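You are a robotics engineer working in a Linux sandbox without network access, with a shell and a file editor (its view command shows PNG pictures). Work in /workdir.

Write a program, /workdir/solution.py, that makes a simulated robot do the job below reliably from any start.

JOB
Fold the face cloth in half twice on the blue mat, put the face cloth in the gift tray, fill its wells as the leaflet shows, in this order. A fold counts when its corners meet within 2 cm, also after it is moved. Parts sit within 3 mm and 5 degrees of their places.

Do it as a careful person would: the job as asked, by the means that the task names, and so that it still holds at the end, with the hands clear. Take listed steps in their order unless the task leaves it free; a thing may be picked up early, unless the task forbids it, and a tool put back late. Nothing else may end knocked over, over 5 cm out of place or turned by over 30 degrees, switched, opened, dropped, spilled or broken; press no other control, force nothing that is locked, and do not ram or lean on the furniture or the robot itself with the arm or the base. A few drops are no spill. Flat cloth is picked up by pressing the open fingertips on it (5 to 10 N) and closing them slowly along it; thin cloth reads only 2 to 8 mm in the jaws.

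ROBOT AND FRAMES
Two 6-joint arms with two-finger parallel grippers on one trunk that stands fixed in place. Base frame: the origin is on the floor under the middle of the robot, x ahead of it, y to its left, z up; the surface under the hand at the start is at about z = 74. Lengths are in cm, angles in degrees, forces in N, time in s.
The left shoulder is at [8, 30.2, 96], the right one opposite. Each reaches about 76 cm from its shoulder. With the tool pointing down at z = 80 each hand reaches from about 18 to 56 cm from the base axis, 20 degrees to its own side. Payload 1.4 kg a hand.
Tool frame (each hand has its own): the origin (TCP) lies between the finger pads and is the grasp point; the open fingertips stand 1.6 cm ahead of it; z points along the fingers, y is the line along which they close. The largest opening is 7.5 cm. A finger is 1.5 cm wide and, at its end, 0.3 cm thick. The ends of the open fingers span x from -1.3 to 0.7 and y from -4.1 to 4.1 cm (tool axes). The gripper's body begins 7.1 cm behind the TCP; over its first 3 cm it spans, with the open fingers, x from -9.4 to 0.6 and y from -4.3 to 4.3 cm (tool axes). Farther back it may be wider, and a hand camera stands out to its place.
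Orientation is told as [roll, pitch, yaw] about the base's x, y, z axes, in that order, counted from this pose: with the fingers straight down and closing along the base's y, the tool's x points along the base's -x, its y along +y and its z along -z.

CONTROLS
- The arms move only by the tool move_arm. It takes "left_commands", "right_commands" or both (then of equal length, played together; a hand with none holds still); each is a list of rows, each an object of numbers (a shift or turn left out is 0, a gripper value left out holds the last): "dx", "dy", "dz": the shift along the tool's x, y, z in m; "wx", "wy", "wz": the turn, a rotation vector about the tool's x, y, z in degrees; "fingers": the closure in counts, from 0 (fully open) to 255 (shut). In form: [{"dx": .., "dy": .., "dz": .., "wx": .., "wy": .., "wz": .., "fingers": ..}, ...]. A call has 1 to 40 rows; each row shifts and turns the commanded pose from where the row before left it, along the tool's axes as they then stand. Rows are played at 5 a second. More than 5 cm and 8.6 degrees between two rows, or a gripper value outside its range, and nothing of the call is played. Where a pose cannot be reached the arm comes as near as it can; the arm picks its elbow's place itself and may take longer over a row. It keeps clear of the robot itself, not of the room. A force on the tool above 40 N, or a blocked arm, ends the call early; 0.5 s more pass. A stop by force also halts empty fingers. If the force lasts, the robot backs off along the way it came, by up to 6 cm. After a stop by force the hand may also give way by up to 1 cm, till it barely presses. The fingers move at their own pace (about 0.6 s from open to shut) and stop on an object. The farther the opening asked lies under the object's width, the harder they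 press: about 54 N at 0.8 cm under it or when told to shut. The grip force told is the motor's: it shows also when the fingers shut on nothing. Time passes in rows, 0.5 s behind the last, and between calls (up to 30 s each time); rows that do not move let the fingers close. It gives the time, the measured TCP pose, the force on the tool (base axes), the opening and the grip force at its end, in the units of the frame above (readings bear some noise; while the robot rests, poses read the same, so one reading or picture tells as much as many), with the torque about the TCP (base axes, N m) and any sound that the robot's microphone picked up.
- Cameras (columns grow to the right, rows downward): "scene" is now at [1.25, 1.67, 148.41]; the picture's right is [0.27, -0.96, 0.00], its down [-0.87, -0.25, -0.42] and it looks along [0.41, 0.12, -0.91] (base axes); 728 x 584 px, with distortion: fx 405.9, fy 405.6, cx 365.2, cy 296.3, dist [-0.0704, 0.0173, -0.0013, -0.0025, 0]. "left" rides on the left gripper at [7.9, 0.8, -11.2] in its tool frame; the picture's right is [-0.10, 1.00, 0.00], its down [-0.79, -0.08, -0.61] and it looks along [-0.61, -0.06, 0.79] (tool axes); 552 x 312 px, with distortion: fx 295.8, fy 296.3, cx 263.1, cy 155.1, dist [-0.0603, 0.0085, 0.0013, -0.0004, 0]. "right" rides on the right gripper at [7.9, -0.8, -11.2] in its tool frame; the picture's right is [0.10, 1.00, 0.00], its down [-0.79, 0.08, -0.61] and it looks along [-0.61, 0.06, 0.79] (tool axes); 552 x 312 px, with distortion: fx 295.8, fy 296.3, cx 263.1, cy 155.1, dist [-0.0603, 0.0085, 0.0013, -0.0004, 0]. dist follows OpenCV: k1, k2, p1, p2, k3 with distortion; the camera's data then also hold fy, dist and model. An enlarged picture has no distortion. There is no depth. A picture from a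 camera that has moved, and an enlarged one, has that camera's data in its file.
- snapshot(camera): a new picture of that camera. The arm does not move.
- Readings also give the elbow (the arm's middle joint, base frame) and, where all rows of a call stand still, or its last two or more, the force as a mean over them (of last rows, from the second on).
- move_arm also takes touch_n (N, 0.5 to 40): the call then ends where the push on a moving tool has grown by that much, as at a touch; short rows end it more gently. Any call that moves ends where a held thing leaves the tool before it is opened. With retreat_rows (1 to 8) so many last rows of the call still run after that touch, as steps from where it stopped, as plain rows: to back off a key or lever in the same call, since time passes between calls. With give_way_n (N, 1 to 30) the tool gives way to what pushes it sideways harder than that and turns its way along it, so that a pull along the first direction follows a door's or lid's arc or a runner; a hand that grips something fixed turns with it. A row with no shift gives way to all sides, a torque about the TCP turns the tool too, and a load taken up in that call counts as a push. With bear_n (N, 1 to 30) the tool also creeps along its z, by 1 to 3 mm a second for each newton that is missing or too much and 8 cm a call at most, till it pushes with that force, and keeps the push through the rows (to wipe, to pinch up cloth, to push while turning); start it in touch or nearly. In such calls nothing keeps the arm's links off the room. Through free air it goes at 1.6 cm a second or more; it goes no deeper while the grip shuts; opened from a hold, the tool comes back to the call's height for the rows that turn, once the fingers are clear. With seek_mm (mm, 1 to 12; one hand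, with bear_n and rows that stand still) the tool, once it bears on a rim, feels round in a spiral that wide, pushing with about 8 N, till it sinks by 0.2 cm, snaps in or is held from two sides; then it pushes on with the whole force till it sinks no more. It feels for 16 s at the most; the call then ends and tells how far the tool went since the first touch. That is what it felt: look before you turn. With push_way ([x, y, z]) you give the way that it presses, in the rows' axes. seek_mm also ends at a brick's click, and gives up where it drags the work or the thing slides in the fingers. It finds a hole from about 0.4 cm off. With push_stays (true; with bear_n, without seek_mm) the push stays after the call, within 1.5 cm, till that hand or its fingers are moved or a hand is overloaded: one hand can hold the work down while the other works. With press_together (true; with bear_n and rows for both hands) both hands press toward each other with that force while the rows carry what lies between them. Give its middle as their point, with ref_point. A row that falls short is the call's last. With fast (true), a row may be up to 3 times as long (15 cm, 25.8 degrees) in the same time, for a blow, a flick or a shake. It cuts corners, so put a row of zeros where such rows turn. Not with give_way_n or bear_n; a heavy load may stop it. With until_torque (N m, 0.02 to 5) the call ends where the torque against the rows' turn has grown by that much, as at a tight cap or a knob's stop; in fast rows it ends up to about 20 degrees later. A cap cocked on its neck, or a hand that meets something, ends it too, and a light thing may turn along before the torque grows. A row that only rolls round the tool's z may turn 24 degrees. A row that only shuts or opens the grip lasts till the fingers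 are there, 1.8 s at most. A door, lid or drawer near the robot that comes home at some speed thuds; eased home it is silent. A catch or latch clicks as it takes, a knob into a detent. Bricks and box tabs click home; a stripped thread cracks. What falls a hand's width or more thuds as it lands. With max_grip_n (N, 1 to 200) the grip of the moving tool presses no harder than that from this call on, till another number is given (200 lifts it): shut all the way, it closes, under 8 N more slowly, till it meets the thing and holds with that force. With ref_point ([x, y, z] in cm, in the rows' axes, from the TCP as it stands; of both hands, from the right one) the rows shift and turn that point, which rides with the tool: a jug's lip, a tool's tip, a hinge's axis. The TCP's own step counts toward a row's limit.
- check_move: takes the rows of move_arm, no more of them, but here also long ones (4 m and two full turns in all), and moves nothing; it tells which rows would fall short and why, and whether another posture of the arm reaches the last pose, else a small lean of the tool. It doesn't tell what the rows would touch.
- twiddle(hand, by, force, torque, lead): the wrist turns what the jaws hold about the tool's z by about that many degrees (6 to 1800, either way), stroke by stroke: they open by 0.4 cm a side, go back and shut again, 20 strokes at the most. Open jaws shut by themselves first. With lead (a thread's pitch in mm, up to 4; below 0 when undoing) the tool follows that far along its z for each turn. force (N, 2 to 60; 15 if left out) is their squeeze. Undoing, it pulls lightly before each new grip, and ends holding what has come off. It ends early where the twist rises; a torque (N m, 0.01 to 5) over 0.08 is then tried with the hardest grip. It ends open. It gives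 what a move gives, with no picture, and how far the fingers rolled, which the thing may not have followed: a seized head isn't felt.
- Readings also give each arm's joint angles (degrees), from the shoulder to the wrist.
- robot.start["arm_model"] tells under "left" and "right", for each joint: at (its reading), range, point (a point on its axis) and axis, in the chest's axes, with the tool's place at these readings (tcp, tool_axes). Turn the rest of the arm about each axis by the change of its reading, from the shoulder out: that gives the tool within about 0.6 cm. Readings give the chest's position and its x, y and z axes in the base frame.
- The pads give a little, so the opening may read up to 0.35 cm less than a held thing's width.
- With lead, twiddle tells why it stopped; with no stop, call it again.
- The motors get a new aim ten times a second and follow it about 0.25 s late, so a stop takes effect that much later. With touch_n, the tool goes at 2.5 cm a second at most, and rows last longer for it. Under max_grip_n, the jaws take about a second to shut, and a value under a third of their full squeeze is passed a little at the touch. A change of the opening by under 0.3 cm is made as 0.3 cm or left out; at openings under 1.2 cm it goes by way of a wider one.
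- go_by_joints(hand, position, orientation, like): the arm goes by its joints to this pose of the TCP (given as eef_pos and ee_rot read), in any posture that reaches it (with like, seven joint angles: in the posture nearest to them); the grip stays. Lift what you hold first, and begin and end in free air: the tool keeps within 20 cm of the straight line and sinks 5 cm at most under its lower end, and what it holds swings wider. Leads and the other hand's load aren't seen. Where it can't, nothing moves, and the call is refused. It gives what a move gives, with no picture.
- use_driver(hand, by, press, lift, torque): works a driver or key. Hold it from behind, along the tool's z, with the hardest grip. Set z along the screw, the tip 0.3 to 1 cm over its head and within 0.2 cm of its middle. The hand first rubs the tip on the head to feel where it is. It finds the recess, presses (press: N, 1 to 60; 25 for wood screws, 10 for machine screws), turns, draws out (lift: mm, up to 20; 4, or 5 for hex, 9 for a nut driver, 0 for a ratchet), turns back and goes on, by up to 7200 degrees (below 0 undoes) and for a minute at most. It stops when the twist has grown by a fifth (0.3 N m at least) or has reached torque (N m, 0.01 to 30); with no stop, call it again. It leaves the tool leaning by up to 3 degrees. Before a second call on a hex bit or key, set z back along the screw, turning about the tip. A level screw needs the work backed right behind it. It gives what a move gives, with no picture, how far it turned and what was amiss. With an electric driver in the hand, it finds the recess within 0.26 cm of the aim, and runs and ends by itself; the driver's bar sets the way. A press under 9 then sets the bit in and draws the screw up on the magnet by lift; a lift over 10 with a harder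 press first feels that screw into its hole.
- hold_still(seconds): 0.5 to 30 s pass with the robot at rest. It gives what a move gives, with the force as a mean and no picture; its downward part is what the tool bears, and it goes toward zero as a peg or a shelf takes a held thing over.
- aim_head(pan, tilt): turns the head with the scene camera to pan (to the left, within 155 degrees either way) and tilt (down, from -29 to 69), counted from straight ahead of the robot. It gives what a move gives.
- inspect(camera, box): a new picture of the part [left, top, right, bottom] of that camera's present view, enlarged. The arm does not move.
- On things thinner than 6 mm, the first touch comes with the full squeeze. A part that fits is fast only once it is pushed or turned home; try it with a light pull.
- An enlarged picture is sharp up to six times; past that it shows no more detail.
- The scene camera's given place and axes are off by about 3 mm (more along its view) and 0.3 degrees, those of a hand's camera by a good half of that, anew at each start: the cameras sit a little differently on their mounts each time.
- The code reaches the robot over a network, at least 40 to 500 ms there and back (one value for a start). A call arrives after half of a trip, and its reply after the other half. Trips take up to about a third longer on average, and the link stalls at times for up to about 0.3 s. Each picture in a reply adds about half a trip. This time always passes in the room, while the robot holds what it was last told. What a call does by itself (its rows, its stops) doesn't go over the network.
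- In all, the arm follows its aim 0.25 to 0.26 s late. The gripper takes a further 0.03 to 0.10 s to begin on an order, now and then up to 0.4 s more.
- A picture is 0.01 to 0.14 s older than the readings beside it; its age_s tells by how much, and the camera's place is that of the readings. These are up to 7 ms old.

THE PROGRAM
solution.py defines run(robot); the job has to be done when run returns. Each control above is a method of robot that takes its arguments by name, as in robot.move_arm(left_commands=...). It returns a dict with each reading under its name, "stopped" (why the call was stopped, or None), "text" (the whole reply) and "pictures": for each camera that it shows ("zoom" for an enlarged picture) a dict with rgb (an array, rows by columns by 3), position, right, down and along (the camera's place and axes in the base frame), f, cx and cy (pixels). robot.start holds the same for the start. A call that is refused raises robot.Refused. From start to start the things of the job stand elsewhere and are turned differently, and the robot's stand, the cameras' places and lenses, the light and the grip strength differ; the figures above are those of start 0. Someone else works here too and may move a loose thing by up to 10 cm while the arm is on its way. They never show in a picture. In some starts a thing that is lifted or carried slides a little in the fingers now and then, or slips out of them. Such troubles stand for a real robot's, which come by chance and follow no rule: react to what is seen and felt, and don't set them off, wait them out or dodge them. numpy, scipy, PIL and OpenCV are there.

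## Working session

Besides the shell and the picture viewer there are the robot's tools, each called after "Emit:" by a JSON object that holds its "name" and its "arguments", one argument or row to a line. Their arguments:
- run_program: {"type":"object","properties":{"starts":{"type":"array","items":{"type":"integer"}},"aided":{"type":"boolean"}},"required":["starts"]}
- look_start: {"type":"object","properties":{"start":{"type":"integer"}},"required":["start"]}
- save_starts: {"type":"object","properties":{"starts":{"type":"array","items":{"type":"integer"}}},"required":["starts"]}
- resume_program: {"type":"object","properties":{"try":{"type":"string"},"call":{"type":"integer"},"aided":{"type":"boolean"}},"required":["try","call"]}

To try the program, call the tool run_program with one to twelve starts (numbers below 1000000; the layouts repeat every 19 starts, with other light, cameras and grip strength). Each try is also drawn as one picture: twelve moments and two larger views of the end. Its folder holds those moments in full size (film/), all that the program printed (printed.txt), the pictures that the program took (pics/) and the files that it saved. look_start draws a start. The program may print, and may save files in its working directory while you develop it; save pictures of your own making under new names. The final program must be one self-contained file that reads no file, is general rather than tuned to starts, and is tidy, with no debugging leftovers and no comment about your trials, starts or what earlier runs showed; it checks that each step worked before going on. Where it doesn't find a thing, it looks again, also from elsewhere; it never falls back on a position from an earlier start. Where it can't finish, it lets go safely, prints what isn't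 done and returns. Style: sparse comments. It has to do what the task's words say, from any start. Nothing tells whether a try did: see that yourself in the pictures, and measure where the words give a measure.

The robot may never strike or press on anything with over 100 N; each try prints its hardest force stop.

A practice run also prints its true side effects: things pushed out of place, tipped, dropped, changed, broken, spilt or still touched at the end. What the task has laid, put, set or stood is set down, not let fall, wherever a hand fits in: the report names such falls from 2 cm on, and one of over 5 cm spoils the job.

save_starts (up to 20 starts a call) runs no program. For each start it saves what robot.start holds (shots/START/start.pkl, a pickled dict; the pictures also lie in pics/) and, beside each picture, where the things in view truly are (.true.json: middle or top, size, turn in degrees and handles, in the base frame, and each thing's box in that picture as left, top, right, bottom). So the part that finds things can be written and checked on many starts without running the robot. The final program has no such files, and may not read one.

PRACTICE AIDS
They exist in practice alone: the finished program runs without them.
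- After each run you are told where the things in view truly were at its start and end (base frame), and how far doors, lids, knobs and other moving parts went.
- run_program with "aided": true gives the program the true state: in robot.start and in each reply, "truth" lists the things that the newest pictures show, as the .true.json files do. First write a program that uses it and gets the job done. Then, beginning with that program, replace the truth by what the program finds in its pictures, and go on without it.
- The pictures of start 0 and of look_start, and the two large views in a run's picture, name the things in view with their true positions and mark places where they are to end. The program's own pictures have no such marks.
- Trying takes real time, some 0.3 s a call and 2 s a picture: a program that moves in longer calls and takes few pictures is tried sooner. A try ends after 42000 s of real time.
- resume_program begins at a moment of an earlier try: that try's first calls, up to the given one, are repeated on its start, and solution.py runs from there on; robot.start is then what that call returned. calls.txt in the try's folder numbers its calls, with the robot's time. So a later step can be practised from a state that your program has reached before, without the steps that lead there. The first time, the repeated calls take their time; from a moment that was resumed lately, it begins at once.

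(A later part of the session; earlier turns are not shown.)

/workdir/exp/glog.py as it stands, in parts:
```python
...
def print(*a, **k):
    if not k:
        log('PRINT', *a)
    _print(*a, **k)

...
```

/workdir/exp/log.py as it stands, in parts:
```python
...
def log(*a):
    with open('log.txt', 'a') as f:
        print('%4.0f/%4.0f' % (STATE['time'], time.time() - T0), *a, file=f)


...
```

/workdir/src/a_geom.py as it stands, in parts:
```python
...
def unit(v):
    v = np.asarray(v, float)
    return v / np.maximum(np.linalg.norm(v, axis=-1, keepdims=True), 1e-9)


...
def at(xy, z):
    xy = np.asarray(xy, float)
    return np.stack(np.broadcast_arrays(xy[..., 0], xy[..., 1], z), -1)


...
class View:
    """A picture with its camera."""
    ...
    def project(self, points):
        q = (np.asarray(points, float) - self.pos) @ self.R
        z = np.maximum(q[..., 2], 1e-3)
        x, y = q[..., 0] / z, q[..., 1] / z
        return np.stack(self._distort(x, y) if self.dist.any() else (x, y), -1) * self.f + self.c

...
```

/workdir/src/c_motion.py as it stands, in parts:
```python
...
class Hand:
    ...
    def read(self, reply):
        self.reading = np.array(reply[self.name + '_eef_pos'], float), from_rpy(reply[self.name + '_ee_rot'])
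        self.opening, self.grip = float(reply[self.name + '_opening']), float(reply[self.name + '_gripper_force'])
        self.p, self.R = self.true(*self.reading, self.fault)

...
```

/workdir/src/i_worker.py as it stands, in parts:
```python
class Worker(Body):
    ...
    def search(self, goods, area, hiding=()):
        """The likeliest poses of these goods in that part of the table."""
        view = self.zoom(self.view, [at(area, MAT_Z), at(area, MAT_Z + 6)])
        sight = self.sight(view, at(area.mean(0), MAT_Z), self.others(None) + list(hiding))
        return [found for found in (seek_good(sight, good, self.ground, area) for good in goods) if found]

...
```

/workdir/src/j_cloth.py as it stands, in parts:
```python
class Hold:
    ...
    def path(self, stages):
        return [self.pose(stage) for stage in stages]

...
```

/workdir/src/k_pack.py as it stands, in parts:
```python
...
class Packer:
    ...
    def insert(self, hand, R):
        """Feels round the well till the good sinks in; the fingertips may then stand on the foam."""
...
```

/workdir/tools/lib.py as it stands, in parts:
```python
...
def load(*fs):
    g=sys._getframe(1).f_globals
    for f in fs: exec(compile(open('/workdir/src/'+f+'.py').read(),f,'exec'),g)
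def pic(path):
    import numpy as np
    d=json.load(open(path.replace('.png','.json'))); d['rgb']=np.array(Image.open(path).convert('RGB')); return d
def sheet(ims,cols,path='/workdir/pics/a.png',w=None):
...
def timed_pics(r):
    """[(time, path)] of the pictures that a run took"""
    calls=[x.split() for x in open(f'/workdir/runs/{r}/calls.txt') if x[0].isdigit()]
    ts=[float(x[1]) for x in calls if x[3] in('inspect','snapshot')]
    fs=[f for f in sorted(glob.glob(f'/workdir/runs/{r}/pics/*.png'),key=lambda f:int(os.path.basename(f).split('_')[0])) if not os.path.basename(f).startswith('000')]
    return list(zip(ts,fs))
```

```bash
cd /workdir
python3 tools/t76.py 035 036 037 038 040 039 2>&1 | cut -c1-170 | tail -70
```

```text
035_209 one [ 0.8  1.4 -0.1  1.3] mat [0.6 1.3 0.  1.1 0.2 0.1] 1.4 d [-0.2 -0.5 -0.9 -1.4 -0.8 -1.6] 2.6
035_210 one [ 0.76  0.85 -0.44  0.93] mat [ 0.5  0.8 -0.4  1.8 -0.1  0.8] 1.9 d [-0.3 -0.2 -0.7 -0.9 -0.6 -1.1] 1.4
035_211 one [ 0.66  1.03 -0.15  1.19] mat [ 0.6  1.  -0.1  0.8  0.2  0.2] 1.2 d [-0.3 -0.5 -0.3 -0.7 -0.4 -0.9] 1.3
035_213 one [ 0.35  0.53 -0.08  0.9 ] mat [ 0.1  0.5 -0.7  0.4 -0.5 -0.4] 1.1 d [ 0.1 -0.4 -0.2 -0.8 -0.3 -1.1] 1.9
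035_215 one [-0.   0.7 -0.2  0.6] mat [-0.4  0.7 -0.8  1.  -0.6 -0.3] 1.3 d [ 0.  -0.4  0.2 -0.4  0.  -0.6] 1.5
035_217 one [ 0.72  0.88 -0.38  0.71] mat [0.3 0.9 0.4 1.6 1.  0.4] 1.6 d [-0.  -0.2 -0.  -0.7 -0.3 -0.9] 1.4
035_219 one [0.78 0.92 0.08 1.  ] mat [ 0.5  0.9 -0.   0.8 -0.4 -0.3] 1.5 d [-0.4 -0.5 -0.7 -0.9 -0.1 -0.4] 1.2
035_220 one [ 0.33  0.63 -0.05  0.51] mat [-0.   0.7 -2.6  0.6 -3.2 -2.9] 4.8 d [ 0.1 -0.8 -0.  -1.6  0.9 -1.7] 5.1
035_222 one [ 0.35  0.24 -0.06  0.82] mat [ 0.2  0.3 -0.4 -0.  -0.1 -1.1] 1.4 d [-0.1 -0.4  0.1 -0.4  0.  -0.5] 1.6
035_223 one [ 0.7   1.2  -0.4   1.28] mat [ 0.4  1.2 -0.1  0.9  0.5  0.2] 1.2 d [ 0.2 -0.1 -0.1 -0.3 -0.1 -0.4] 1.3
035_225 one [-0.32  0.59 -0.12  0.6 ] mat [-0.8  0.6 -0.3  0.8 -0.4 -0.6] 1.4 d [ 0.6  0.   0.2  0.   0.6 -0.2] 1.6
035_227 one [ 0.26  0.66 -0.1   0.44] mat [-0.4  0.6 -0.   1.6 -0.8 -0.2] 1.9 d [ 0.4 -0.4  0.2 -0.5  0.5 -0.9] 2.3
036_228 one [ 0.95  0.95 -0.71  1.74] mat [ 0.4  0.9 -0.4  0.5  0.3  0.3] 1.0 d [-0.4 -0.4 -0.7 -0.7 -0.9 -0.7] 1.3
036_230 one [ 0.52  1.1  -0.78  2.2 ] mat [0.3 1.1 0.1 0.2 0.5 0.8] 1.1 d [-0.2 -1.  -0.5 -0.5 -0.6 -0.6] 0.7
036_231 one [ 0.33  1.07 -0.33  1.45] mat [-0.1  0.9  0.6  1.6  0.8  0.4] 1.7 d [-0.  -0.6 -0.4 -1.  -0.6 -1.1] 1.3
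036_232 one [ 0.36  0.34 -0.63  1.14] mat [-0.   0.4 -0.4  1.8 -0.1  0.5] 1.8 d [ 0.5  0.3  0.4 -0.3  0.6 -0.4] 1.6
036_233 one [-1.9 -0.  -0.9  2.3] mat [-2.2 -0.  -0.9 -0.6  0.  -0.4] 2.2 d [ 0.2 -0.3 -0.1 -0.2  0.1 -0. ] 2.1
036_235 one [-0.3   0.2  -0.39  1.1 ] mat [-0.5  0.2 -0.6  0.4 -0.3 -0.7] 1.1 d [-0.  -0.7 -0.  -0.8  0.2 -0.9] 1.6
036_237 one [-0.01  0.7  -0.42  1.09] mat [-0.5  0.8 -0.3  2.3 -0.2  1.1] 2.3 d [ 0.2 -0.6  0.4 -0.2  0.6 -0.3] 2.1
036_239 one [ 0.61  0.8  -0.09  0.7 ] mat [ 0.3  0.6  0.   2.2 -0.3  0.2] 2.2 d [ 0.3  0.1 -0.2 -0.5 -0.4 -0.6] 2.1
036_240 one [ 1.16  1.71 -0.15  1.69] mat [ 1.   1.7 -0.4  2.2 -0.1  1.2] 2.2 d [-0.4 -0.5 -0.5 -0.5 -0.5 -0.9] 1.9
036_243 one [ 0.1   0.6  -0.21  1.4 ] mat [-0.3  0.7 -0.3  1.  -0.   0.1] 1.0 d [ 0.  -0.6  0.3 -0.5  0.4 -0.7] 1.2
036_244 one [-1.1  -0.02 -0.11  0.8 ] mat [-1.6 -0.  -0.8  0.5 -0.9 -1. ] 1.6 d [ 0.7 -0.3  0.5 -0.1  0.7 -0.3] 1.7
036_245 one [0.78 0.82 0.07 1.4 ] mat [0.5 0.9 0.6 1.  0.6 0.1] 1.2 d [-0.3  0.2 -0.2  0.1 -0.3 -0.4] 1.4
037_247 one [ 0.37  1.31 -0.14  1.4 ] mat [-0.   1.2  0.2  1.7  0.5  0.7] 1.7 d [ 0.1 -0.2  0.2 -0.6  0.3 -0.5] 1.2
037_248 one [ 0.34  1.09 -0.36  1.11] mat [-0.2  1.  -0.   2.5  0.1  1.4] 2.5 d [ 0.2 -0.   0.3 -0.4  0.6 -0.6] 2.1
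037_249 one [0.63 1.34 0.13 1.31] mat [ 0.3  1.3 -0.3  1.7 -0.3  0.6] 1.7 d [-0.4 -0.5 -0.5 -1.  -0.3 -1. ] 1.4
037_251 one [ 0.22  0.92 -0.83  1.43] mat [-0.2  1.  -0.4  1.5  0.5  0.8] 1.5 d [ 0.1 -0.3  0.1 -0.6 -0.3 -0.7] 0.9
037_253 one [0.25 1.18 0.1  0.79] mat [-0.2  1.  -0.5  1.2  0.3 -0.3] 1.7 d [ 0.2 -0.1  0.3 -0.2 -0.  -0.2] 1.5
037_255 one [ 0.27  1.01 -0.25  1.49] mat [-0.3  0.9  0.   2.   0.2  0.6] 2.0 d [ 0.4 -0.3  0.7 -0.3  0.9 -0.4] 1.9
037_256 one [ 0.14  1.01 -0.16  0.89] mat [-0.4  0.7 -0.   1.7 -0.   0.1] 1.7 d [ 0.9  0.4  0.7 -0.1  1.2  0. ] 1.7
037_257 one [ 0.46  1.45 -0.15  1.49] mat [ 0.1  1.4 -0.3  1.9  0.   0.9] 1.9 d [ 0.7 -0.1  0.7 -0.2  0.6 -0.5] 1.7
037_259 one [0.92 1.69 0.   1.73] mat [ 0.8  1.6 -0.2  1.4  0.   1. ] 1.8 d [ 0.5 -0.1  0.4 -0.3  0.3 -0.3] 2.0
037_260 one [ 0.35  0.41 -0.52  1.24] mat [ 0.   0.4 -0.8  0.7 -0.3 -0.1] 1.1 d [ 0.2 -0.5 -0.1 -1.  -0.3 -1. ] 1.2
037_261 one [ 0.73  1.28 -0.07  1.4 ] mat [0.3 1.2 0.  1.4 0.2 0.7] 1.4 d [ 0.1  0.  -0.  -0.2  0.2 -0.5] 1.3
037_265 one [ 0.4   0.83 -0.11  0.85] mat [-0.1  0.8 -0.1  1.2  0.3 -0.1] 1.3 d [ 0.5 -0.2  0.7 -0.3  0.6 -0.6] 1.6
038_266 one [ 0.78  1.41 -0.02  1.5 ] mat [ 0.6  1.4 -0.3  1.1 -0.3  0.7] 1.5 d [-0.1 -0.4 -0.2 -0.7 -0.1 -0.9] 1.6
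038_276 one [ 0.48  1.48 -0.02  1.6 ] mat [ 0.2  1.4 -0.8  0.7 -0.6 -0.4] 1.9 d [ 0.2 -0.4 -0.1 -0.8  0.  -0.4] 2.1
038_278 one [ 0.48  1.25 -0.23  1.38] mat [ 0.1  1.2 -0.4  2.  -0.3  0.8] 2.0 d [ 0.3 -0.6  0.2 -1.1  0.2 -1.1] 1.2
038_279 one [ 0.6   0.97 -0.09  1.48] mat [ 0.3  1.  -0.3  1.  -0.4 -0.1] 1.3 d [ 0.2 -0.5 -0.2 -0.8  0.1 -0.9] 1.7
038_280 one [ 0.51  1.6  -0.19  1.6 ] mat [ 0.   1.4 -0.1  1.4  0.2  1. ] 1.4 d [ 0.2 -0.1  0.3 -0.3  0.5 -0.5] 1.3
038_283 one [ 1.58  1.42 -0.42  1.49] mat [ 1.4  1.3 -0.1  0.6  0.1  0.6] 1.9 d [-0.7  0.5 -0.7  0.  -1.1 -0.2] 2.2
/workdir/data/r039_286 IndexError('list index out of range')
039_288 one [ 0.38  1.46 -0.52  1.48] mat [ 0.1  1.5 -0.1  1.6  0.1  0.8] 1.6 d [ 0.3 -0.   0.5 -0.4  0.9 -0.4] 1.5
039_291 one [ 0.36  1.15 -0.29  0.99] mat [-0.2  1.1 -0.5  2.3 -0.4  1.2] 2.3 d [-0.  -0.6  0.  -0.5 -0.1 -0.7] 1.8
039_293 one [ 0.53  1.19 -0.16  1.3 ] mat [ 0.1  1.2 -0.7  1.9 -0.6  1. ] 2.1 d [ 0.  -0.5 -0.3 -0.7 -0.2 -0.8] 1.6
039_294 one [0.28 1.1  0.08 1.2 ] mat [-0.1  1.   0.3  2.  -0.   0.5] 2.0 d [ 0.1 -0.5 -0.  -0.7  0.1 -0.9] 1.6
039_295 one [ 0.35  0.92 -0.07  1.4 ] mat [-0.1  1.  -0.7  0.4 -0.7 -0.3] 1.5 d [ 0.2 -0.2 -0.3 -0.1 -0.2 -0.1] 1.6
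039_296 one [ 0.51  0.77 -0.2   1.09] mat [ 0.1  0.8 -0.7  1.1 -0.5  0.1] 1.4 d [ 0.5  0.2  0.2  0.2  0.1 -0. ] 1.4
039_298 one [ 0.73  1.07 -0.21  1.47] mat [ 0.4  1.  -0.7  0.4 -0.5  0. ] 1.4 d [ 0.  -0.1 -0.2 -0.2 -0.  -0.5] 1.7
039_300 one [ 0.5  1.1 -0.2  1.3] mat [ 0.1  1.1 -0.6  1.4 -0.2  0.3] 1.5 d [ 0.5 -0.2  0.9 -0.5  0.6 -0.5] 1.1
039_301 one [0.06 0.9  0.06 1.  ] mat [-0.3  1.   0.   1.7  0.2  0.1] 1.7 d [ 0.4 -0.2  0.4 -0.3  0.7 -0.8] 2.1
039_302 one [ 0.97  1.03 -0.44  1.29] mat [ 0.9  1.1 -0.1  1.5  0.3  0.9] 1.5 d [-0.6  0.3 -1.  -0.1 -1.4 -0.3] 1.8
039_303 one [ 0.18  0.98 -0.08  1.23] mat [-0.1  0.8 -0.6  0.4 -0.  -2.3] 3.2 d [ 0.5 -0.1  1.  -0.   0.6  0.6] 2.5
040_304 one [0.5 0.8 0.1 1.4] mat [0.1 0.8 0.5 2.7 0.5 1.6] 2.7 d [ 0.1 -0.5 -0.3 -0.7  0.2 -0.6] 2.0
040_305 one [-0.   0.4  0.1  1. ] mat [-0.5  0.4  0.5  2.  -0.2 -0.6] 2.7 d [ 0.2 -0.7 -0.1 -0.9 -0.9 -1.5] 3.5
040_306 one [0.26 0.59 0.18 1.29] mat [-0.2  0.7  0.4  1.2  0.3  0.5] 1.3 d [ 0.2 -0.6  0.1 -0.5  0.3 -0.6] 0.9
040_307 one [ 0.41  1.09 -0.19  1.2 ] mat [-0.1  1.   0.2  1.7  0.4  0.8] 1.7 d [-0.9  0.  -1.8 -0.1 -1.8 -0.1] 2.2
040_308 one [ 0.31  0.74 -0.65  1.23] mat [ 0.   0.8 -0.9  1.  -0.1  0.4] 1.4 d [ 0.4 -0.3  0.3 -0.5  0.1 -0.5] 1.1
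040_309 one [-0.5   0.1   0.48  1.7 ] mat [-0.8  0.2  0.7  0.7  0.8 -0.8] 1.9 d [ 0.2  0.2 -0.2  0.  -0.7  0.4] 1.2
040_310 one [0.39 0.66 0.2  0.78] mat [-0.1  0.7 -0.1  1.5 -0.5  0.1] 1.5 d [ 0.1 -0.6  0.1 -0.7 -0.4 -0.8] 1.8
040_311 one [0.4  0.5  0.01 0.7 ] mat [ 0.   0.7 -0.1  2.4 -0.4  1.1] 2.4 d [-0.1 -0.7 -0.  -0.6  0.2 -0.7] 1.8
040_312 one [ 0.41  0.69 -0.58  1.41] mat [ 0.1  0.8 -0.7  1.1  0.   0.1] 1.3 d [ 0.3 -0.3 -0.  -0.3 -0.3 -0.6] 1.4
040_313 one [ 0.06  0.8  -0.05  1.  ] mat [-0.3  0.8  0.2  2.5 -0.1  1.2] 2.5 d [ 0.2 -0.3 -0.2 -0.7  0.2 -1.1] 1.8
040_314 one [-0.02  0.2   0.47  1.74] mat [-0.5  0.3  0.1  0.4 -0.2 -0. ] 0.6 d [ 0.7 -0.3  0.4 -0.1  0.7 -0. ] 0.6
040_321 one [0.19 0.8  0.49 1.21] mat [-0.3  0.8  0.2  1.4 -0.4  0.1] 1.4 d [1.9 0.6 1.5 0.8 1.5 0.8] 2.8
mat [ 0.08  1.05 -0.42  1.34 -0.22  0.2 ] [0.31 0.18 0.35 0.65 0.33 0.93]
d [ 0.15 -0.27 -0.   -0.46  0.03 -0.57] [0.4  0.32 0.5  0.38 0.6  0.45]
now (np.float64(0.520743717573646), np.float64(0.4125874125874126), np.float64(1.9052670907653555))
static lead, moving lead, aside, end shift, end run [-0.32  0.1   0.05  0.2  -0.2 ] (np.float64(0.43533044173151814), np.float64(0.31888111888111886), np.float64(1.831631
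```

```bash
cd /workdir && cat exp/e20.py; d=$(ls -d runs/041_start* | head -1); echo $d; ls $d | head -20; ls $d/pics | wc -l; cat tools/lib.py | head -60
```

```text
_end_carry = Folder.let_go


def let_go(self, holds, stages):
    if stages is self.END_DROP:
        w, h = self.worker, holds[0]
        c = h.edge - way(h.inward) * 9 + way(self.ahead) * 3 + UP * 3
        w.zoom(w.view, c + grid((-4.5, 4.5), (-4.5, 4.5), [0]), 0)
        w.zoom(w.view, c + grid((-10, 10), (-10, 10), [0]), 0)
        w.snap(h.hand)
        log('## prerelease', cloth())
    return _end_carry(self, holds, stages)


Folder.let_go = let_go
_laid = Folder.laid_corners


def laid_corners(self, origin, ahead):
    out = _laid(self, origin, ahead)
    if out is not None:
        w = self.worker
        w.zoom(w.view, at(out.mean(0) + (way(ahead) * 7 + way(ahead + 90) * 6 * self.side)[:2], MAT_Z) + grid((-4.5, 4.5), (-4.5, 4.5), [0]), 0)
        log('## laidzoom', cloth())
    return out


Folder.laid_corners = laid_corners


def offsets(f, order):
    c = np.array(STATE['truth']['face cloth']['own_corners'])[order]
    return ((c - c[0])[1:, :2] @ np.array([way(f.ahead), -f.side * way(f.ahead + 90)])[:, :2].T).ravel()


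def cycle(f, order, where, run_, yaw, dlean, tip):
    w = f.worker
    quad = f.quad(4, CLOTH_SIDE / 2)
    w.zoom(w.view, at(quad[0 if f.side > 0 else 3], MAT_Z + 1.5) + grid((-4, 4), (-4, 4), [0]), 0)
    before = offsets(f, order)
    open_end, spine = quad[([0, 3] if where == 'near' else [1, 2])[::f.side]]
    toward = f.side * (1 if where == 'near' else -1)
    inward = f.ahead + (0 if where == 'near' else 180)
    edge = open_end + unit(spine - open_end) * run_
    ups = [(8.5, 4.5, 10 if tip < 0 else 25, 1.2), (11.3, 9, tip, 1.2), (12, 15.2, tip, 1.2)]
    downs = [(13, 14.7, tip, 1.2), (13, 9.2, tip, 1.2), (10.5, 6.5, tip, 1.2), (8.4, 4.5, tip, 1.2)]
    drop = [(6.8, 2.6, 12 if tip > 0 else tip, 1.2)] + Folder.STACK_DROP[1:]
    f.tried = []
    hold = f.choose(edge, inward + toward * yaw, lambda h: min(1.2, h.ease(f.room, f.STACK.stages + ups + drop)[0]) - abs(h.lean) / 30)
    if hold.ease(f.room, f.STACK.stages + ups + drop)[0] < 0:
        log('## skip')
        return
    w.jaws([hold.hand], 7.5)
    w.travel(hold.hand, *hold.pose(f.STACK.stage(7.5, 4)))
    hold = f.sighted(hold, f.STACK.height)
    f.pinch(hold, f.STACK)
    opening = hold.hand.opening
    f.carry([hold], ups)
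    w.settle([hold.hand], 0.3, 1)
    there = Hold(hold.hand, hold.flip, hold.lean + dlean * hold.flip * toward, hold.edge[:2], hold.inward)
    f.carry([there], downs)
    f.STACK_DROP = drop
    f.unpinch(there)
    w.park(hold.hand)
    w.snap()
    f.quad(4, CLOTH_SIDE / 2) if STATE.get('last') else None
    log('## cycle', where, run_, yaw, dlean, tip, hold.hand.name, hold.lean * hold.flip * toward, '%.2f' % opening, *('%.2f' % x for x in np.r_[before, offsets(f, order)]))


def _run(robot):
    w = Worker(robot)
    f = Folder(w)
    w.get_ready()
    persist(f.step, f.back_off, lambda: f.done == 1, 4)
    c = np.array(STATE['truth']['face cloth']['own_corners'])
    b = c[:, :2] @ (-f.side * way(f.ahead + 90))[:2]
    order = np.lexsort((c[:, 2], b < b.mean()))[[0, 1, 3, 2]]
    persist(f.step, f.back_off, lambda: f.done == 2, 5)
    rng = np.random.default_rng(int(1000 * abs(w.tray.pose[0])))
    for k in range(5):
        v = ('far', 4.2, 0, 0, 25) if k == 4 else ('near', (4.2, 4.2, 7.0)[rng.integers(3)], (-20, 0, 20)[rng.integers(3)], (-12, 0, 12)[rng.integers(3)], (25, -20)[rng.integers(2)])
        try:
            cycle(f, order, *v)
        except Mishap as m:
            log('## mishap', m)
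            f.back_off()
runs/041_start324
calls.txt
film
film.png
log.txt
pics
printed.txt
solution.py
state.pkl
154
import json,pickle,glob,os,sys
from PIL import Image
def load(*fs):
    g=sys._getframe(1).f_globals
    for f in fs: exec(compile(open('/workdir/src/'+f+'.py').read(),f,'exec'),g)
def pic(path):
    import numpy as np
    d=json.load(open(path.replace('.png','.json'))); d['rgb']=np.array(Image.open(path).convert('RGB')); return d
def sheet(ims,cols,path='/workdir/pics/a.png',w=None):
    import numpy as np
    ims=[Image.fromarray(np.asarray(i)) if not isinstance(i,Image.Image) else i for i in ims]
    if w: ims=[i.resize((w,int(i.height*w/i.width)),Image.LANCZOS) for i in ims]
    W=max(i.width for i in ims);rows=[ims[k:k+cols] for k in range(0,len(ims),cols)]
    H=[max(i.height for i in r) for r in rows]
    S=Image.new('RGB',(W*min(cols,len(ims)),sum(H)))
    for j,r in enumerate(rows):
        for k,i in enumerate(r): S.paste(i,(W*k,sum(H[:j])))
    S.save(path)
def asview(d,V):
    v=V.__new__(V); v.__dict__.update(d); return v
def timed_pics(r):
    """[(time, path)] of the pictures that a run took"""
    calls=[x.split() for x in open(f'/workdir/runs/{r}/calls.txt') if x[0].isdigit()]
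    ts=[float(x[1]) for x in calls if x[3] in('inspect','snapshot')]
    fs=[f for f in sorted(glob.glob(f'/workdir/runs/{r}/pics/*.png'),key=lambda f:int(os.path.basename(f).split('_')[0])) if not os.path.basename(f).startswith('000')]
    return list(zip(ts,fs))
```

```bash
cd /workdir && cat > tools/t118.py <<'E'
import sys,re; sys.path.insert(0,'tools')
from lib import *
r=sys.argv[1]
L=open(f'runs/{r}/log.txt').read().split('\n')
tp=timed_pics(r)
t1=float([l for l in L if '## laidzoom' in l][-1].split('/')[0]); t2=float([l for l in L if '## prerelease' in l][0].split('/')[0])
a=[f for t,f in tp if t<=t1+0.6][-1]; b=[f for t,f in tp if t<=t2+0.6][-3:]
print(a,b)
sheet([Image.open(f) for f in [a]+b],2)
E
python3 tools/t118.py 041_start324
```

```text
/workdir/runs/041_start324/pics/079_zoom.png ['/workdir/runs/041_start324/pics/122_zoom.png', '/workdir/runs/041_start324/pics/123_zoom.png', '/workdir/runs/041_start324/pics/124_left.png']
```

View /workdir/pics/a.png

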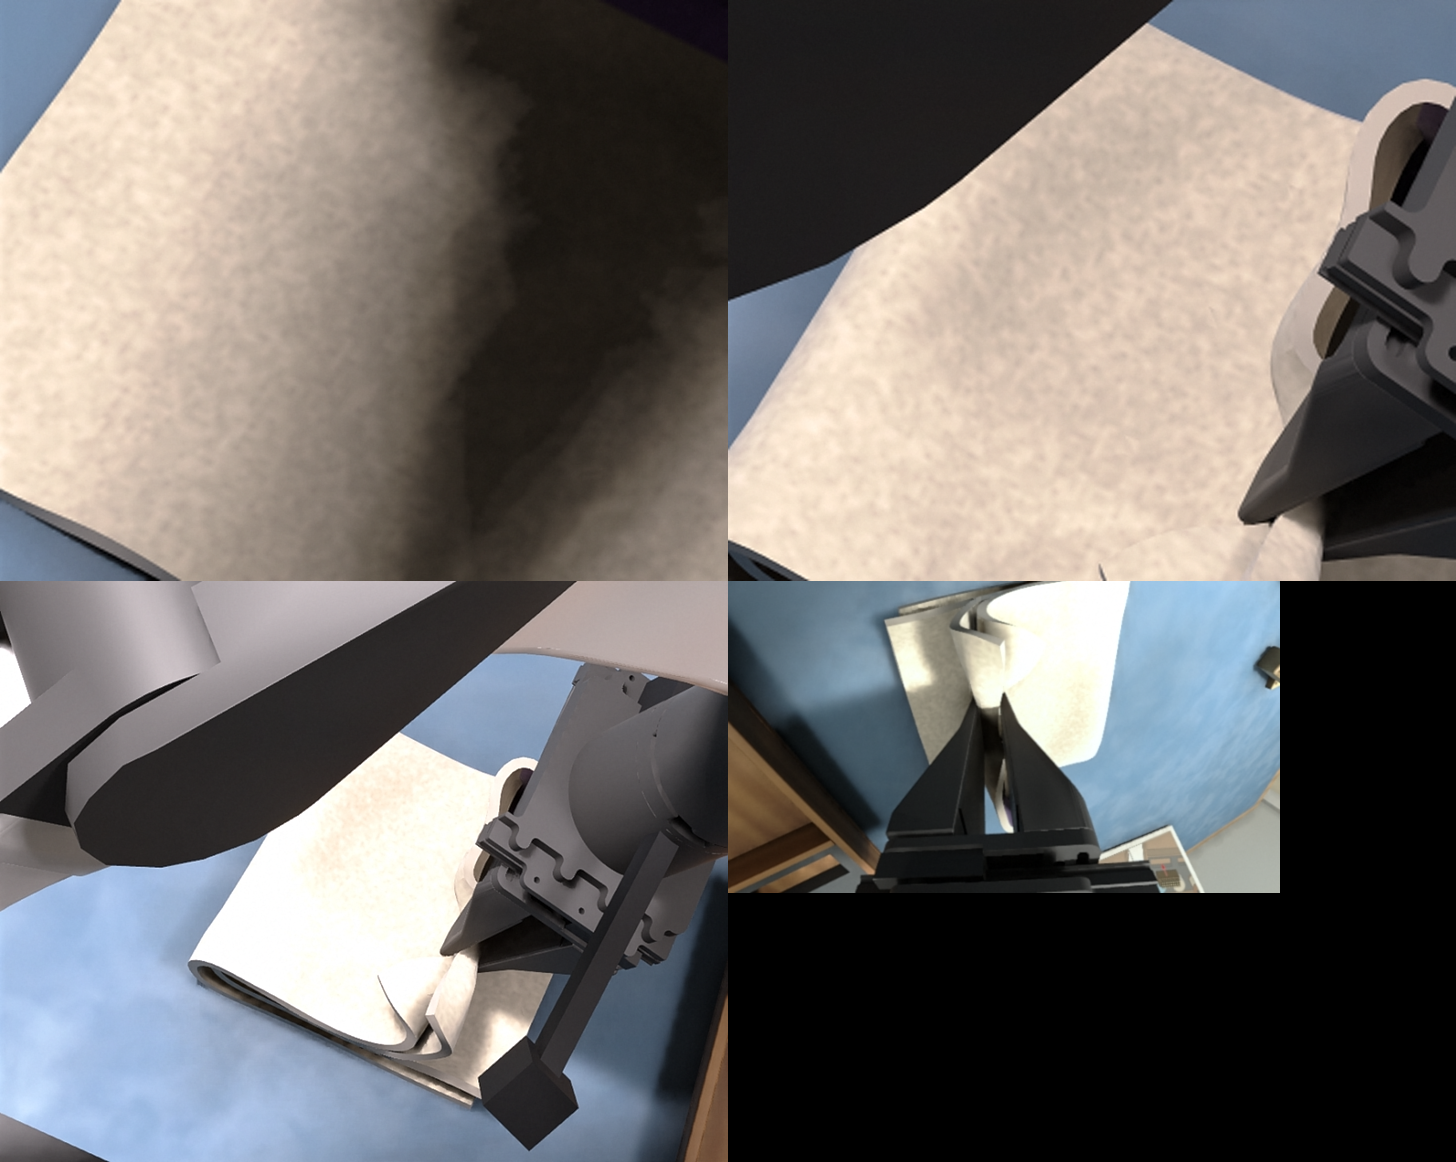

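```bash
cd /workdir && cat src/a_geom.py | sed -n 1,136p; grep -n "laid_corners\|## laidzoom\|< quad\|## prerelease\|== fold\|onto_end" runs/041_start324/log.txt | cut -c1-260 | head -12
```

```text
import copy
from contextlib import suppress
from itertools import product

import cv2
import numpy as np
from scipy import ndimage as ndi
from scipy.optimize import least_squares
from scipy.spatial.transform import Rotation

UP = np.array([0.0, 0.0, 1.0])
DOWN_POSE = np.diag([-1.0, 1.0, -1.0])


def unit(v):
    v = np.asarray(v, float)
    return v / np.maximum(np.linalg.norm(v, axis=-1, keepdims=True), 1e-9)


def dist(a, b):
    return np.linalg.norm(np.subtract(a, b), axis=-1)


def dot(a, b):
    return (a * b).sum(-1)


def wrap(angle, period=360.0):
    return (angle + period / 2) % period - period / 2


def heading(v):
    return np.degrees(np.arctan2(v[..., 1], v[..., 0]))


def way(angle):
    a = np.radians(angle)
    return np.stack([np.cos(a), np.sin(a), 0 * a], -1)


def at(xy, z):
    xy = np.asarray(xy, float)
    return np.stack(np.broadcast_arrays(xy[..., 0], xy[..., 1], z), -1)


def grid(*ranges):
    """All combinations of these values, one a row."""
    return np.stack(np.meshgrid(*ranges, indexing='ij'), -1).reshape(-1, len(ranges)).astype(float)


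def apply(R, v):
    return (R @ np.asarray(v, float)[..., None])[..., 0]


def turn(axis, angle):
    return from_rotvec(unit(axis) * np.asarray(angle, float)[..., None])


def from_rotvec(v):
    v = np.radians(v)
    if v.ndim == 1:
        return cv2.Rodrigues(v)[0]
    return Rotation.from_rotvec(v.reshape(-1, 3)).as_matrix().reshape(v.shape + (3,))


def tilt_of(R):
    return np.degrees(np.arccos(np.clip(R[..., 2, 2], -1, 1)))


def to_rotvec(R):
    return np.degrees(Rotation.from_matrix(R).as_rotvec())


def from_rpy(rpy):
    return Rotation.from_euler('xyz', rpy, degrees=True).as_matrix() @ DOWN_POSE


def to_rpy(R):
    return Rotation.from_matrix(R @ DOWN_POSE).as_euler('xyz', degrees=True)


class View:
    """A picture with its camera."""

    def __init__(self, pic):
        self.rgb = pic['rgb']
        self.pos = np.array(pic['position'], float)
        u, _, vt = np.linalg.svd(np.array([pic['right'], pic['down'], pic['along']], float).T)
        self.R = u @ vt
        self.f = np.array([pic['f'], pic.get('fy', pic['f'])], float)
        self.c = np.array([pic['cx'], pic['cy']], float)
        self.dist = np.array(pic.get('dist', np.zeros(5)), float)
        self.h, self.w = self.rgb.shape[:2]

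    def _distort(self, x, y):
        k1, k2, p1, p2, k3 = self.dist
        r2 = np.minimum(x * x + y * y, 2.0)
        k = 1 + r2 * (k1 + r2 * (k2 + r2 * k3))
        return (x * k + 2 * p1 * x * y + p2 * (r2 + 2 * x * x),
                y * k + p1 * (r2 + 2 * y * y) + 2 * p2 * x * y)

    def project(self, points):
        q = (np.asarray(points, float) - self.pos) @ self.R
        z = np.maximum(q[..., 2], 1e-3)
        x, y = q[..., 0] / z, q[..., 1] / z
        return np.stack(self._distort(x, y) if self.dist.any() else (x, y), -1) * self.f + self.c

    def holds(self, points, margin=0):
        px = self.project(points)
        ahead = (np.asarray(points, float) - self.pos) @ self.R[:, 2] > 2
        return ahead & (px >= margin).all(-1) & (px < [self.w - margin, self.h - margin]).all(-1)

    def shifted(self, x):
        """The same picture, with the camera turned by x[:3] and shifted by x[3:]."""
        view = copy.copy(self)
        view.R, view.pos = from_rotvec(x[:3]) @ self.R, self.pos + x[3:]
        return view

    def scaled(self, factor):
        view = copy.copy(self)
        view.w, view.h = round(self.w * factor), round(self.h * factor)
        view.rgb = cv2.resize(self.rgb, (view.w, view.h), interpolation=cv2.INTER_AREA)
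        ratio = np.array([view.w / self.w, view.h / self.h])
        view.f, view.c = self.f * ratio, (self.c + 0.5) * ratio - 0.5
        return view

    def rays(self, px):
        n = (np.asarray(px, float) - self.c) / self.f
        p = n.copy()
        for _ in range(6 if self.dist.any() else 0):
            p += n - np.stack(self._distort(p[..., 0], p[..., 1]), -1)
        return np.concatenate([p, np.ones_like(p[..., :1])], -1) @ self.R.T

    def on_level(self, px, z):
        d = self.rays(px)
        return self.pos + d * ((z - self.pos[2]) / np.minimum(d[..., 2], -1e-3))[..., None]
65: 136/ 706 > laid_corners
66: 136/ 712 < laid_corners [[27.4  4.5] [29.4 31.9]]
67: 136/ 722 ## laidzoom [[28.7,31.5,74.3],[26.8,4.1,74.4],[45.0,1.7,83.8],[44.7,27.8,84.8]] o0.65 t85.1
86: 173/1014 == fold_once [[28.4,31.5,74.3],[26.8,4.1,74.4],[27.1,3.2,75.8],[28.2,30.5,75.5]] o0.52 t75.8 1 2-1(0.4 -0.9) 3-0(-0.1 -1.0) max 1.0
90: 173/1029 < quad [[27.3  3.6] [40.6  3.1] [42.4 30.7] [28.9 31.4]]
108: 200/1170     onto_end 0.31
112: 204/1211 ## prerelease [[28.6,9.3,79.2],[26.8,4.3,74.4],[27.0,3.4,75.6],[27.5,6.8,80.4]] o0.25 t80.6
117: 216/1261 == fold_twice [[26.8,3.3,76.4],[26.8,4.3,74.3],[26.8,3.4,74.9],[26.7,2.2,75.8]] o0.27 t77.1 1 1-0(-0.1 1.0) 2-1(0.1 -0.9) 3-0(-0.0 -1.1) 3-2(-0.0 -1.2) max 2.1
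119: 216/1267 < quad [[27.4  2.3] [40.4  2.7] [40.9 15.9] [27.9 16.9]]
144: 260/1504 < quad [[26.3  3.1] [39.6  1.9] [42.2 14.7] [28.9 17. ]]
167: 298/1714 < quad [[25.9  6.9] [37.  -1.3] [45.4  8.8] [34.7 16.8]]
190: 337/1958 < quad [[25.4  9.2] [35.1 -2.2] [45.   6.2] [36.9 16.4]]
```

```bash
cd /workdir && cat src/g_clothsee.py src/e_colour.py
```

```text
CLOTH_SIDE = 27.6
CLOTH_TOP = MAT_Z + 0.6


def cloth_and_mat(view, mat):
    """For each pixel, how likely it shows cloth, and the mat; in deep shade the two differ by hue alone."""
    shares = colour_shares(view, mat)
    rgb = cv2.GaussianBlur(view.rgb, (0, 0), 1.2) + 4.0
    warmth = np.log(rgb[..., 0] / rgb[..., 1] * mat[1] / mat[0])
    shade = rgb[..., 1] < 0.75 * exposed_like(view, mat)[1]
    cloth = shares['cream'] + shares['purple'] + shares['white'] + 0.5 * shares['wood']
    return np.maximum(cloth, shade & (warmth > 0.16)), np.maximum(shares['mat'], shade & (warmth < 0.07))


def warm_share(view, area):
    """For each pixel, from 0 to 1, whether its hue is that of the cloth or of the mat; that area shows both."""
    red, green, blue = np.moveaxis(cv2.GaussianBlur(view.rgb, (0, 0), 1.0) + 2.0, -1, 0)
    warmth = np.log(red * red / (green * blue))
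    cold, warm = np.percentile(warmth[area] if area.any() else warmth, (12, 80))
    return np.clip(2 * (warmth - cold) / np.clip(warm - cold, 0.4, 0.8) - 0.5, 0, 1)


def cloth_mask(view, mat, area, on_wood):
    """The largest patch of cloth within that area of the picture."""
    cloth = sum(map(colour_shares(view, mat).get, ('cream', 'purple', 'white'))) if on_wood else cloth_and_mat(view, mat)[0]
    mask = ndi.binary_opening((cloth > 0.4) & (area > 0)).astype(np.uint8)
    slit = cv2.getStructuringElement(cv2.MORPH_ELLIPSE, (1 + 2 * int(0.7 * view.f[0] / (view.pos[2] - MAT_Z)),) * 2)
    patches, count = ndi.label(cv2.morphologyEx(mask, cv2.MORPH_CLOSE, slit))
    if not count:
        return np.zeros_like(area)
    best = 1 + ndi.sum(cloth, patches, np.arange(1, count + 1)).argmax()
    return ndi.binary_fill_holes(patches == best).astype(np.uint8)


def outline_of(view, mask, levels=(CLOTH_TOP,), gap=0.2):
    """The outline, anticlockwise and evenly spaced, of a slab that fills the mask on each of these levels."""
    rows, cols = np.nonzero(mask[::4, ::4])
    if len(rows) < 20:
        return np.zeros((0, 2))
    seen = view.on_level(4 * np.c_[cols, rows], levels[0])[:, :2]
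    cell, low = 0.08, seen.min(0) - 2
    x, y = np.meshgrid(*(np.arange(a, min(b, a + 60), cell) for a, b in zip(low, seen.max(0) + 2)))
    plan = np.min([sample(mask * 255, view.project(at(np.dstack([x, y]), z))) for z in levels], 0)
    contours = cv2.findContours((plan > 127).astype(np.uint8), cv2.RETR_EXTERNAL, cv2.CHAIN_APPROX_NONE)[0]
    if not contours or max(map(len, contours)) < 60:
        return np.zeros((0, 2))
    points = ndi.gaussian_filter1d(low + cell * max(contours, key=len)[:, 0], 1, axis=0, mode='wrap')
    if cv2.contourArea(points.astype(np.float32), True) < 0:
        points = points[::-1]
    run = np.r_[0, np.cumsum(np.linalg.norm(np.diff(points, axis=0), axis=1))]
    return np.stack([np.interp(np.arange(0, run[-1], gap), run, c) for c in points.T], -1)


def edge_offsets(view, cloth, mat, ends, out, z, span=3.0):
    """How far out from the line between these ends the cloth meets the mat, at each end; None where too little shows."""
    runs, steps = np.linspace(0.03, 0.97, 48), np.arange(-span, span, 0.05)
    px = view.project(at(ends[0] + runs[:, None, None] * (ends[1] - ends[0]) + steps[:, None] * out[:2], z))
    inside, outside = (ndi.uniform_filter1d(sample(share.astype(np.float32), px), 12, axis=1) for share in (cloth, mat))
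    score = np.minimum(inside[:, :-16], outside[:, 16:]) + 0.2 * (inside[:, :-16] - inside[:, 16:] - abs(inside[:, 8:-8] - 0.5))
    seen = score.max(1) > 0.65
    runs, offsets = runs[seen], steps[8:-8][score.argmax(1)][seen]
    if len(runs) < 12 or np.ptp(runs) < 0.4:
        return None
    return least_squares(lambda x: x[0] + (x[1] - x[0]) * runs - offsets, [np.median(offsets)] * 2, loss='cauchy', f_scale=0.15).x


def fit_line(points):
    """A point on the best line, its direction (as the points run), and the points' scatter."""
    mean = points.mean(0)
    _, s, vt = np.linalg.svd(points - mean, full_matrices=False)
    return mean, vt[0] * np.sign(vt[0] @ (points[-1] - points[0])), s[1] / np.sqrt(len(points))


def crossing(one, other):
    return one[0] + one[1] * np.linalg.lstsq(np.c_[one[1], -other[1]], other[0] - one[0], rcond=None)[0][0]


class Corner:
    """A corner of an outline: its place, the headings of its two sides, and how far it is from a crisp right angle."""

    def __init__(self, outline, i, reach=17):
        ring = np.roll(outline, -i, 0)
        ahead, behind = fit_line(ring[2:reach]), fit_line(ring[-2:-reach:-1])
        self.p, self.run = crossing(ahead, behind), 0.2 * i
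        self.ahead, self.behind = heading(ahead[1]), heading(behind[1])
        self.angle = (self.behind - self.ahead) % 360
        self.blunt = np.linalg.norm(ring[np.arange(-4, 5)] - self.p, axis=1).min()
        self.flaw = abs(self.angle - 88) / 30 + self.blunt / 0.3 + (ahead[2] + behind[2]) / 0.15


def corners_of(outline):
    if len(outline) < 60:
        return []
    before, after = outline - np.roll(outline, 8, 0), np.roll(outline, -8, 0) - outline
    bend = np.degrees(np.arctan2(before[:, 0] * after[:, 1] - before[:, 1] * after[:, 0], (before * after).sum(1)))
    peaks = np.nonzero((bend > 45) & (bend == ndi.maximum_filter1d(bend, 13, mode='wrap')))[0]
    return sorted((Corner(outline, i) for i in peaks), key=lambda c: c.flaw)


def corner_pairs(outline):
    """The right and the left corner of each edge that faces away from the robot, the crispest first."""
    corners = [corner for corner in corners_of(outline) if corner.flaw < 2.2]
    pairs = [(a, b) for a, b in product(corners, corners)
             if a.flaw + b.flaw < 3.3 and 23 < (b.run - a.run) % (0.2 * len(outline)) < 33 and a.p[1] < b.p[1]]
    return sorted(pairs, key=lambda pair: pair[0].flaw + pair[1].flaw)[:3]


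def quad_of(outline, ahead):
    """The near right, far right, far left and near left corners of a nearly square-cornered outline, or None."""
    if len(outline) < 100:
        return None
    ahead += wrap(cv2.minAreaRect(outline.astype(np.float32))[2] - ahead, 90)
    sides = []
    for out in ahead + np.array([-90, 0, 90, 180]):
        depth, across = outline @ way(out)[:2], outline @ way(out + 90)[:2]
        middle = abs(across - (across.max() + across.min()) / 2) < 0.38 * np.ptp(across)
        side = middle & (depth > (depth.max() + depth.min()) / 2)
        if side.sum() < 10:
            return None
        sides.append(fit_line(outline[side]))
    if max(side[2] for side in sides) > 0.8:
        return None
    return np.array([crossing(sides[k - 1], sides[k]) for k in range(4)])


# Colours as log ratios to the mat's, with the range of their shading and the tolerance of their hue.
PALETTE = {
    'mat': ((0.0, 0.0, 0.0), (-0.7, 0.15), 0.06),
    'cream': ((0.74, 0.5, 0.24), (-0.75, 0.1), 0.06),
    'white': ((0.85, 0.66, 0.47), (-0.2, 0.3), 0.05),
    'wood': ((0.66, 0.3, -0.1), (-0.3, 0.15), 0.07),
    'brown': ((0.3, -0.12, -0.6), (-0.8, 0.2), 0.08),
    'amber': ((0.3, -0.7, -1.7), (-0.6, 0.3), 0.25),
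    'cyan': ((0.2, 0.5, 0.5), (-0.9, 0.25), 0.09),
    'purple': ((0.55, 0.1, 0.35), (-1.0, 0.2), 0.1),
    'black': ((-0.5, -0.66, -0.8), (-1.0, 0.3), 0.1),
}
COLOURS = list(PALETTE)


def mat_colour(view, area):
    """The colour of the bluest large part of that area of the picture."""
    px = cv2.blur(view.rgb, (5, 5))[area > 0].astype(float)
    blue = np.log((px[:, 2] + 10) / (px[:, 0] + 10))
    lo, hi = np.percentile(blue, (70, 92))
    return np.median(px[(blue >= lo) & (blue <= hi)], 0)


def exposed_like(view, mat):
    """The mat's colour at this picture's exposure."""
    px = cv2.blur(view.rgb, (5, 5))[::3, ::3].reshape(-1, 3).astype(float) + 1
    gain = px[:, 0] / mat[0]
    off = np.abs(np.log(px / np.minimum(gain[:, None] * mat + 1, 256))).max(1)
    same = (off < 0.07) & (px[:, 0] < 240) & (px[:, 0] > 30)
    return mat * np.percentile(gain[same], 60) if same.mean() > 0.02 else mat * 125 / mat[0]


def colour_shares(view, mat):
    """For each pixel, how likely each colour of the palette is."""
    levels = np.log(np.arange(48) * 255 / 47 + 8).astype(np.float32)
    table = np.stack(np.meshgrid(levels, levels, levels, indexing='ij'), -1).reshape(-1, 3)
    mat, likely = exposed_like(view, mat), []
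    for ratio, (dark, light), tolerance in PALETTE.values():
        cost = np.inf
        for shade in np.linspace(dark, light, 7):
            d = table - np.log(np.minimum(mat * np.exp(np.add(ratio, shade)), 255) + 8).astype(np.float32)
            level = d.mean(1)
            cost = np.minimum(cost, (((d - level[:, None]) ** 2).sum(1)) / tolerance ** 2 + (level / 0.15) ** 2)
        likely.append((1 + cost / 4) ** -3)
    likely = np.stack(likely, -1)
    likely /= 0.5 * (likely.max(1) + likely.sum(1))[:, None] + 0.004
    index = np.round(cv2.GaussianBlur(view.rgb, (0, 0), 0.8) * (47 / 255)).astype(int) @ [48 * 48, 48, 1]
    return dict(zip(COLOURS, np.moveaxis(likely[index], -1, 0).copy()))
```

```bash
cd /workdir && cat > tools/t119.py <<'E'
"""texture match laid -> prerelease"""
import sys,re,glob; sys.path.insert(0,'tools')
from lib import *
load('a_geom')
np.set_printoptions(precision=2,suppress=True,linewidth=200)
MAT_Z=74.0
CELL=0.06
def plan_tex(view,origin,ax,bx,A,B,z):
    a,b=np.meshgrid(np.arange(*A,CELL),np.arange(*B,CELL),indexing='ij')
    P=at(origin[:2]+a[...,None]*ax[:2]+b[...,None]*bx[:2],z)
    px=view.project(P).astype(np.float32)
    g=np.log(view.rgb.astype(np.float32).mean(-1)+3)
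    im=cv2.remap(g,px[...,0],px[...,1],cv2.INTER_LINEAR,borderMode=cv2.BORDER_CONSTANT,borderValue=np.nan)
    ok=np.isfinite(im);im=np.where(ok,im,np.nanmean(im))
    hp=cv2.GaussianBlur(im,(0,0),0.8)-cv2.GaussianBlur(im,(0,0),4)
    hp=hp/(np.sqrt(cv2.GaussianBlur(hp*hp,(0,0),6))+1e-3)*ndi.binary_erosion(ok,iterations=6)
    return hp.astype(np.float32)
def get(r):
    L=open(f'runs/{r}/log.txt').read().split('\n');tp=timed_pics(r)
    T=lambda l:float(l.split('/')[0]);C=lambda l:np.array(eval(re.search(r'\[\[.*\]\]',l)[0]))
    l1=[l for l in L if '## laidzoom' in l][-1];l2=[l for l in L if '## prerelease' in l][-1]
    a=[f for t,f in tp if t<=T(l1)+0.6][-2:]; b=[f for t,f in tp if t<=T(l2)+0.6][-3:]
    M=lambda l:np.array(re.findall(r'-?[\d.]+',l.split('[[')[1]),float).reshape(-1,2)
    laid=M([l for l in L if '< laid_corners' in l][-1]);quad=M([l for l in L if '< quad' in l and T(l)<T(l2)][-1])
    one=[l for l in L if '== fold_once' in l][0];side=int(re.search(r't[\d.]+ (-?1) ',one)[1])
    return dict(laidpics=a,pre=b,laid=laid,quad=quad,side=side,c_laid=C(l1),c_one=C(one),c_pre=C(l2),c_two=C([l for l in L if '== fold_twice' in l][0]))
if __name__=='__main__':
  for r in sorted(glob.glob('runs/041_start*')):
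    r=r[5:];d=get(r);side=d['side']
    static,moving=d['laid'][::side];bx=unit(static-moving);ax=np.array([-bx[1],bx[0]])*side
    ref=plan_tex(View(pic(d['laidpics'][1])),moving,ax,bx,(1,13),(1,14),MAT_Z+0.5)
    # top half: s runs from the moving end toward the spine, so along -b from the static end
    cur=plan_tex(View(pic(d['pre'][0])),static,ax,-bx,(1,13),(1,14),MAT_Z+2.8)
    out=[]
    n=int(2.4/CELL)
    for s in (7,9,11):
      for a in (3,6,9):
        i,j=int((a-1)/CELL)-n//2,int((s-1)/CELL)-n//2
        t=cur[i:i+n,j:j+n]
        if (t!=0).mean()<0.8: out.append('      -      ');continue
        m=cv2.matchTemplate(ref,t,cv2.TM_CCORR)/n/n
        k=np.unravel_index(m.argmax(),m.shape)
        out.append('%4.1f %4.1f %.2f'%((i-k[0])*CELL,(k[1]-j)*CELL,m.max()))
    c=d['c_two'][:,:2]@bx
    print(r[-3:],'|'.join(out),' b0-b1 %.1f'%(c[0]-c[1]))
  sheet([np.clip(128+40*x,0,255).astype(np.uint8) for x in(ref,cur)],2,w=600)
E
python3 tools/t119.py
```

```text
324 -0.4  1.0 0.48|-0.4  1.0 0.50|-0.4  0.8 0.34|-1.9 -3.5 0.25| 1.3  2.9 0.27|-0.2  1.0 0.29|-2.2 -7.1 0.21| 2.6 -2.2 0.22| 5.6 -1.0 0.25  b0-b1 1.0
326 -0.1  1.0 0.43|-0.1  0.8 0.43|-0.3  0.6 0.31|-0.1  1.0 0.27|-4.0 -5.4 0.31|-2.0 -4.9 0.29|-7.0 -6.3 0.27|-2.3 -3.6 0.15| 1.5 -6.4 0.20  b0-b1 0.8
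329 -0.8  1.3 0.26| 0.1  0.2 0.23| 1.9  0.0 0.18|-3.4 -1.7 0.22|-4.2 -0.9 0.13| 4.6 -0.2 0.20|-8.5 -0.5 0.13| 1.6 -2.6 0.25| 2.0 -0.2 0.11  b0-b1 0.1
330       -      |      -      |-0.6  5.4 0.20|      -      |-1.8 -2.8 0.23| 1.6 -0.8 0.21|-1.9  1.0 0.20|-2.3 -2.6 0.23| 0.5 -1.0 0.25  b0-b1 0.1
331  0.8 -4.8 nan| 3.8 -4.8 nan| 6.8 -4.8 nan|      -      | 3.8 -6.8 nan| 6.8 -6.8 nan|      -      |      -      |      -        b0-b1 -0.9
332 -3.5  1.1 0.21|-3.5 -4.3 0.21|-2.2  4.5 0.18|-4.4  1.8 0.22| 1.6  3.5 0.24| 0.3 -3.2 0.16|-0.3 -5.0 0.22|-3.5 -0.2 0.24| 5.9 -2.7 0.17  b0-b1 0.2
334 -7.7 -2.5 0.22|-3.1  5.8 0.14| 1.7  0.2 0.26|-0.8  0.2 0.29| 3.7 -3.2 0.16|-0.7 -2.0 0.20|-6.7 -5.2 0.20|-1.2 -5.6 0.23|-0.9 -4.9 0.27  b0-b1 -0.4
337       -      |      -      |-1.9  0.5 0.15|      -      | 3.1  0.5 0.19| 4.6 -6.4 0.18| 0.5 -5.2 0.17| 3.2 -0.4 0.19|-1.6 -0.2 0.18  b0-b1 -0.7
339  0.1  0.1 0.18| 0.2 -0.1 0.20|-0.4  0.0 0.28|-4.4 -1.7 0.20|-0.1 -4.8 0.17| 2.9 -4.3 0.21|-2.3 -3.1 0.16|-1.5  0.6 0.18| 3.6 -2.8 0.18  b0-b1 -0.2
341       -      |      -      | 5.2 -0.5 0.19|      -      |-2.9 -2.2 0.21| 5.5  2.8 0.21|-4.4 -7.8 0.17|-3.2 -7.7 0.23| 5.6  0.7 0.18  b0-b1 0.2
343 -3.2  4.7 0.24|-0.8  1.4 0.17| 4.1  3.7 0.26|-5.2 -2.6 0.15|-4.6  0.3 0.15| 0.1 -2.6 0.18|-4.0 -5.7 0.12|-2.0  0.5 0.22| 3.8  1.6 0.18  b0-b1 0.3
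345 -0.6  0.6 0.50|-0.7  0.6 0.51|-0.8  0.5 0.19|-0.6  0.6 0.38|-0.7  0.6 0.24| 3.5 -5.0 0.19|-4.9 -6.5 0.20| 0.7 -4.9 0.18| 1.1 -8.1 0.13  b0-b1 0.1/workdir/tools/t119.py:14: RuntimeWarning: Mean of empty slice
  ok=np.isfinite(im);im=np.where(ok,im,np.nanmean(im))
```

```bash
cd /workdir && cat > tools/t120.py <<'E'
import sys,glob; sys.path.insert(0,'tools')
from t119 import *
ims=[]
for r in sorted(glob.glob('runs/041_start*'))[2:11]:
    d=get(r[5:]); ims+= [Image.open(f) for f in (d['laidpics'][1],d['pre'][0],d['pre'][1])]
sheet(ims,6,w=300)
E
python3 tools/t120.py
```

```text
(no output)
```

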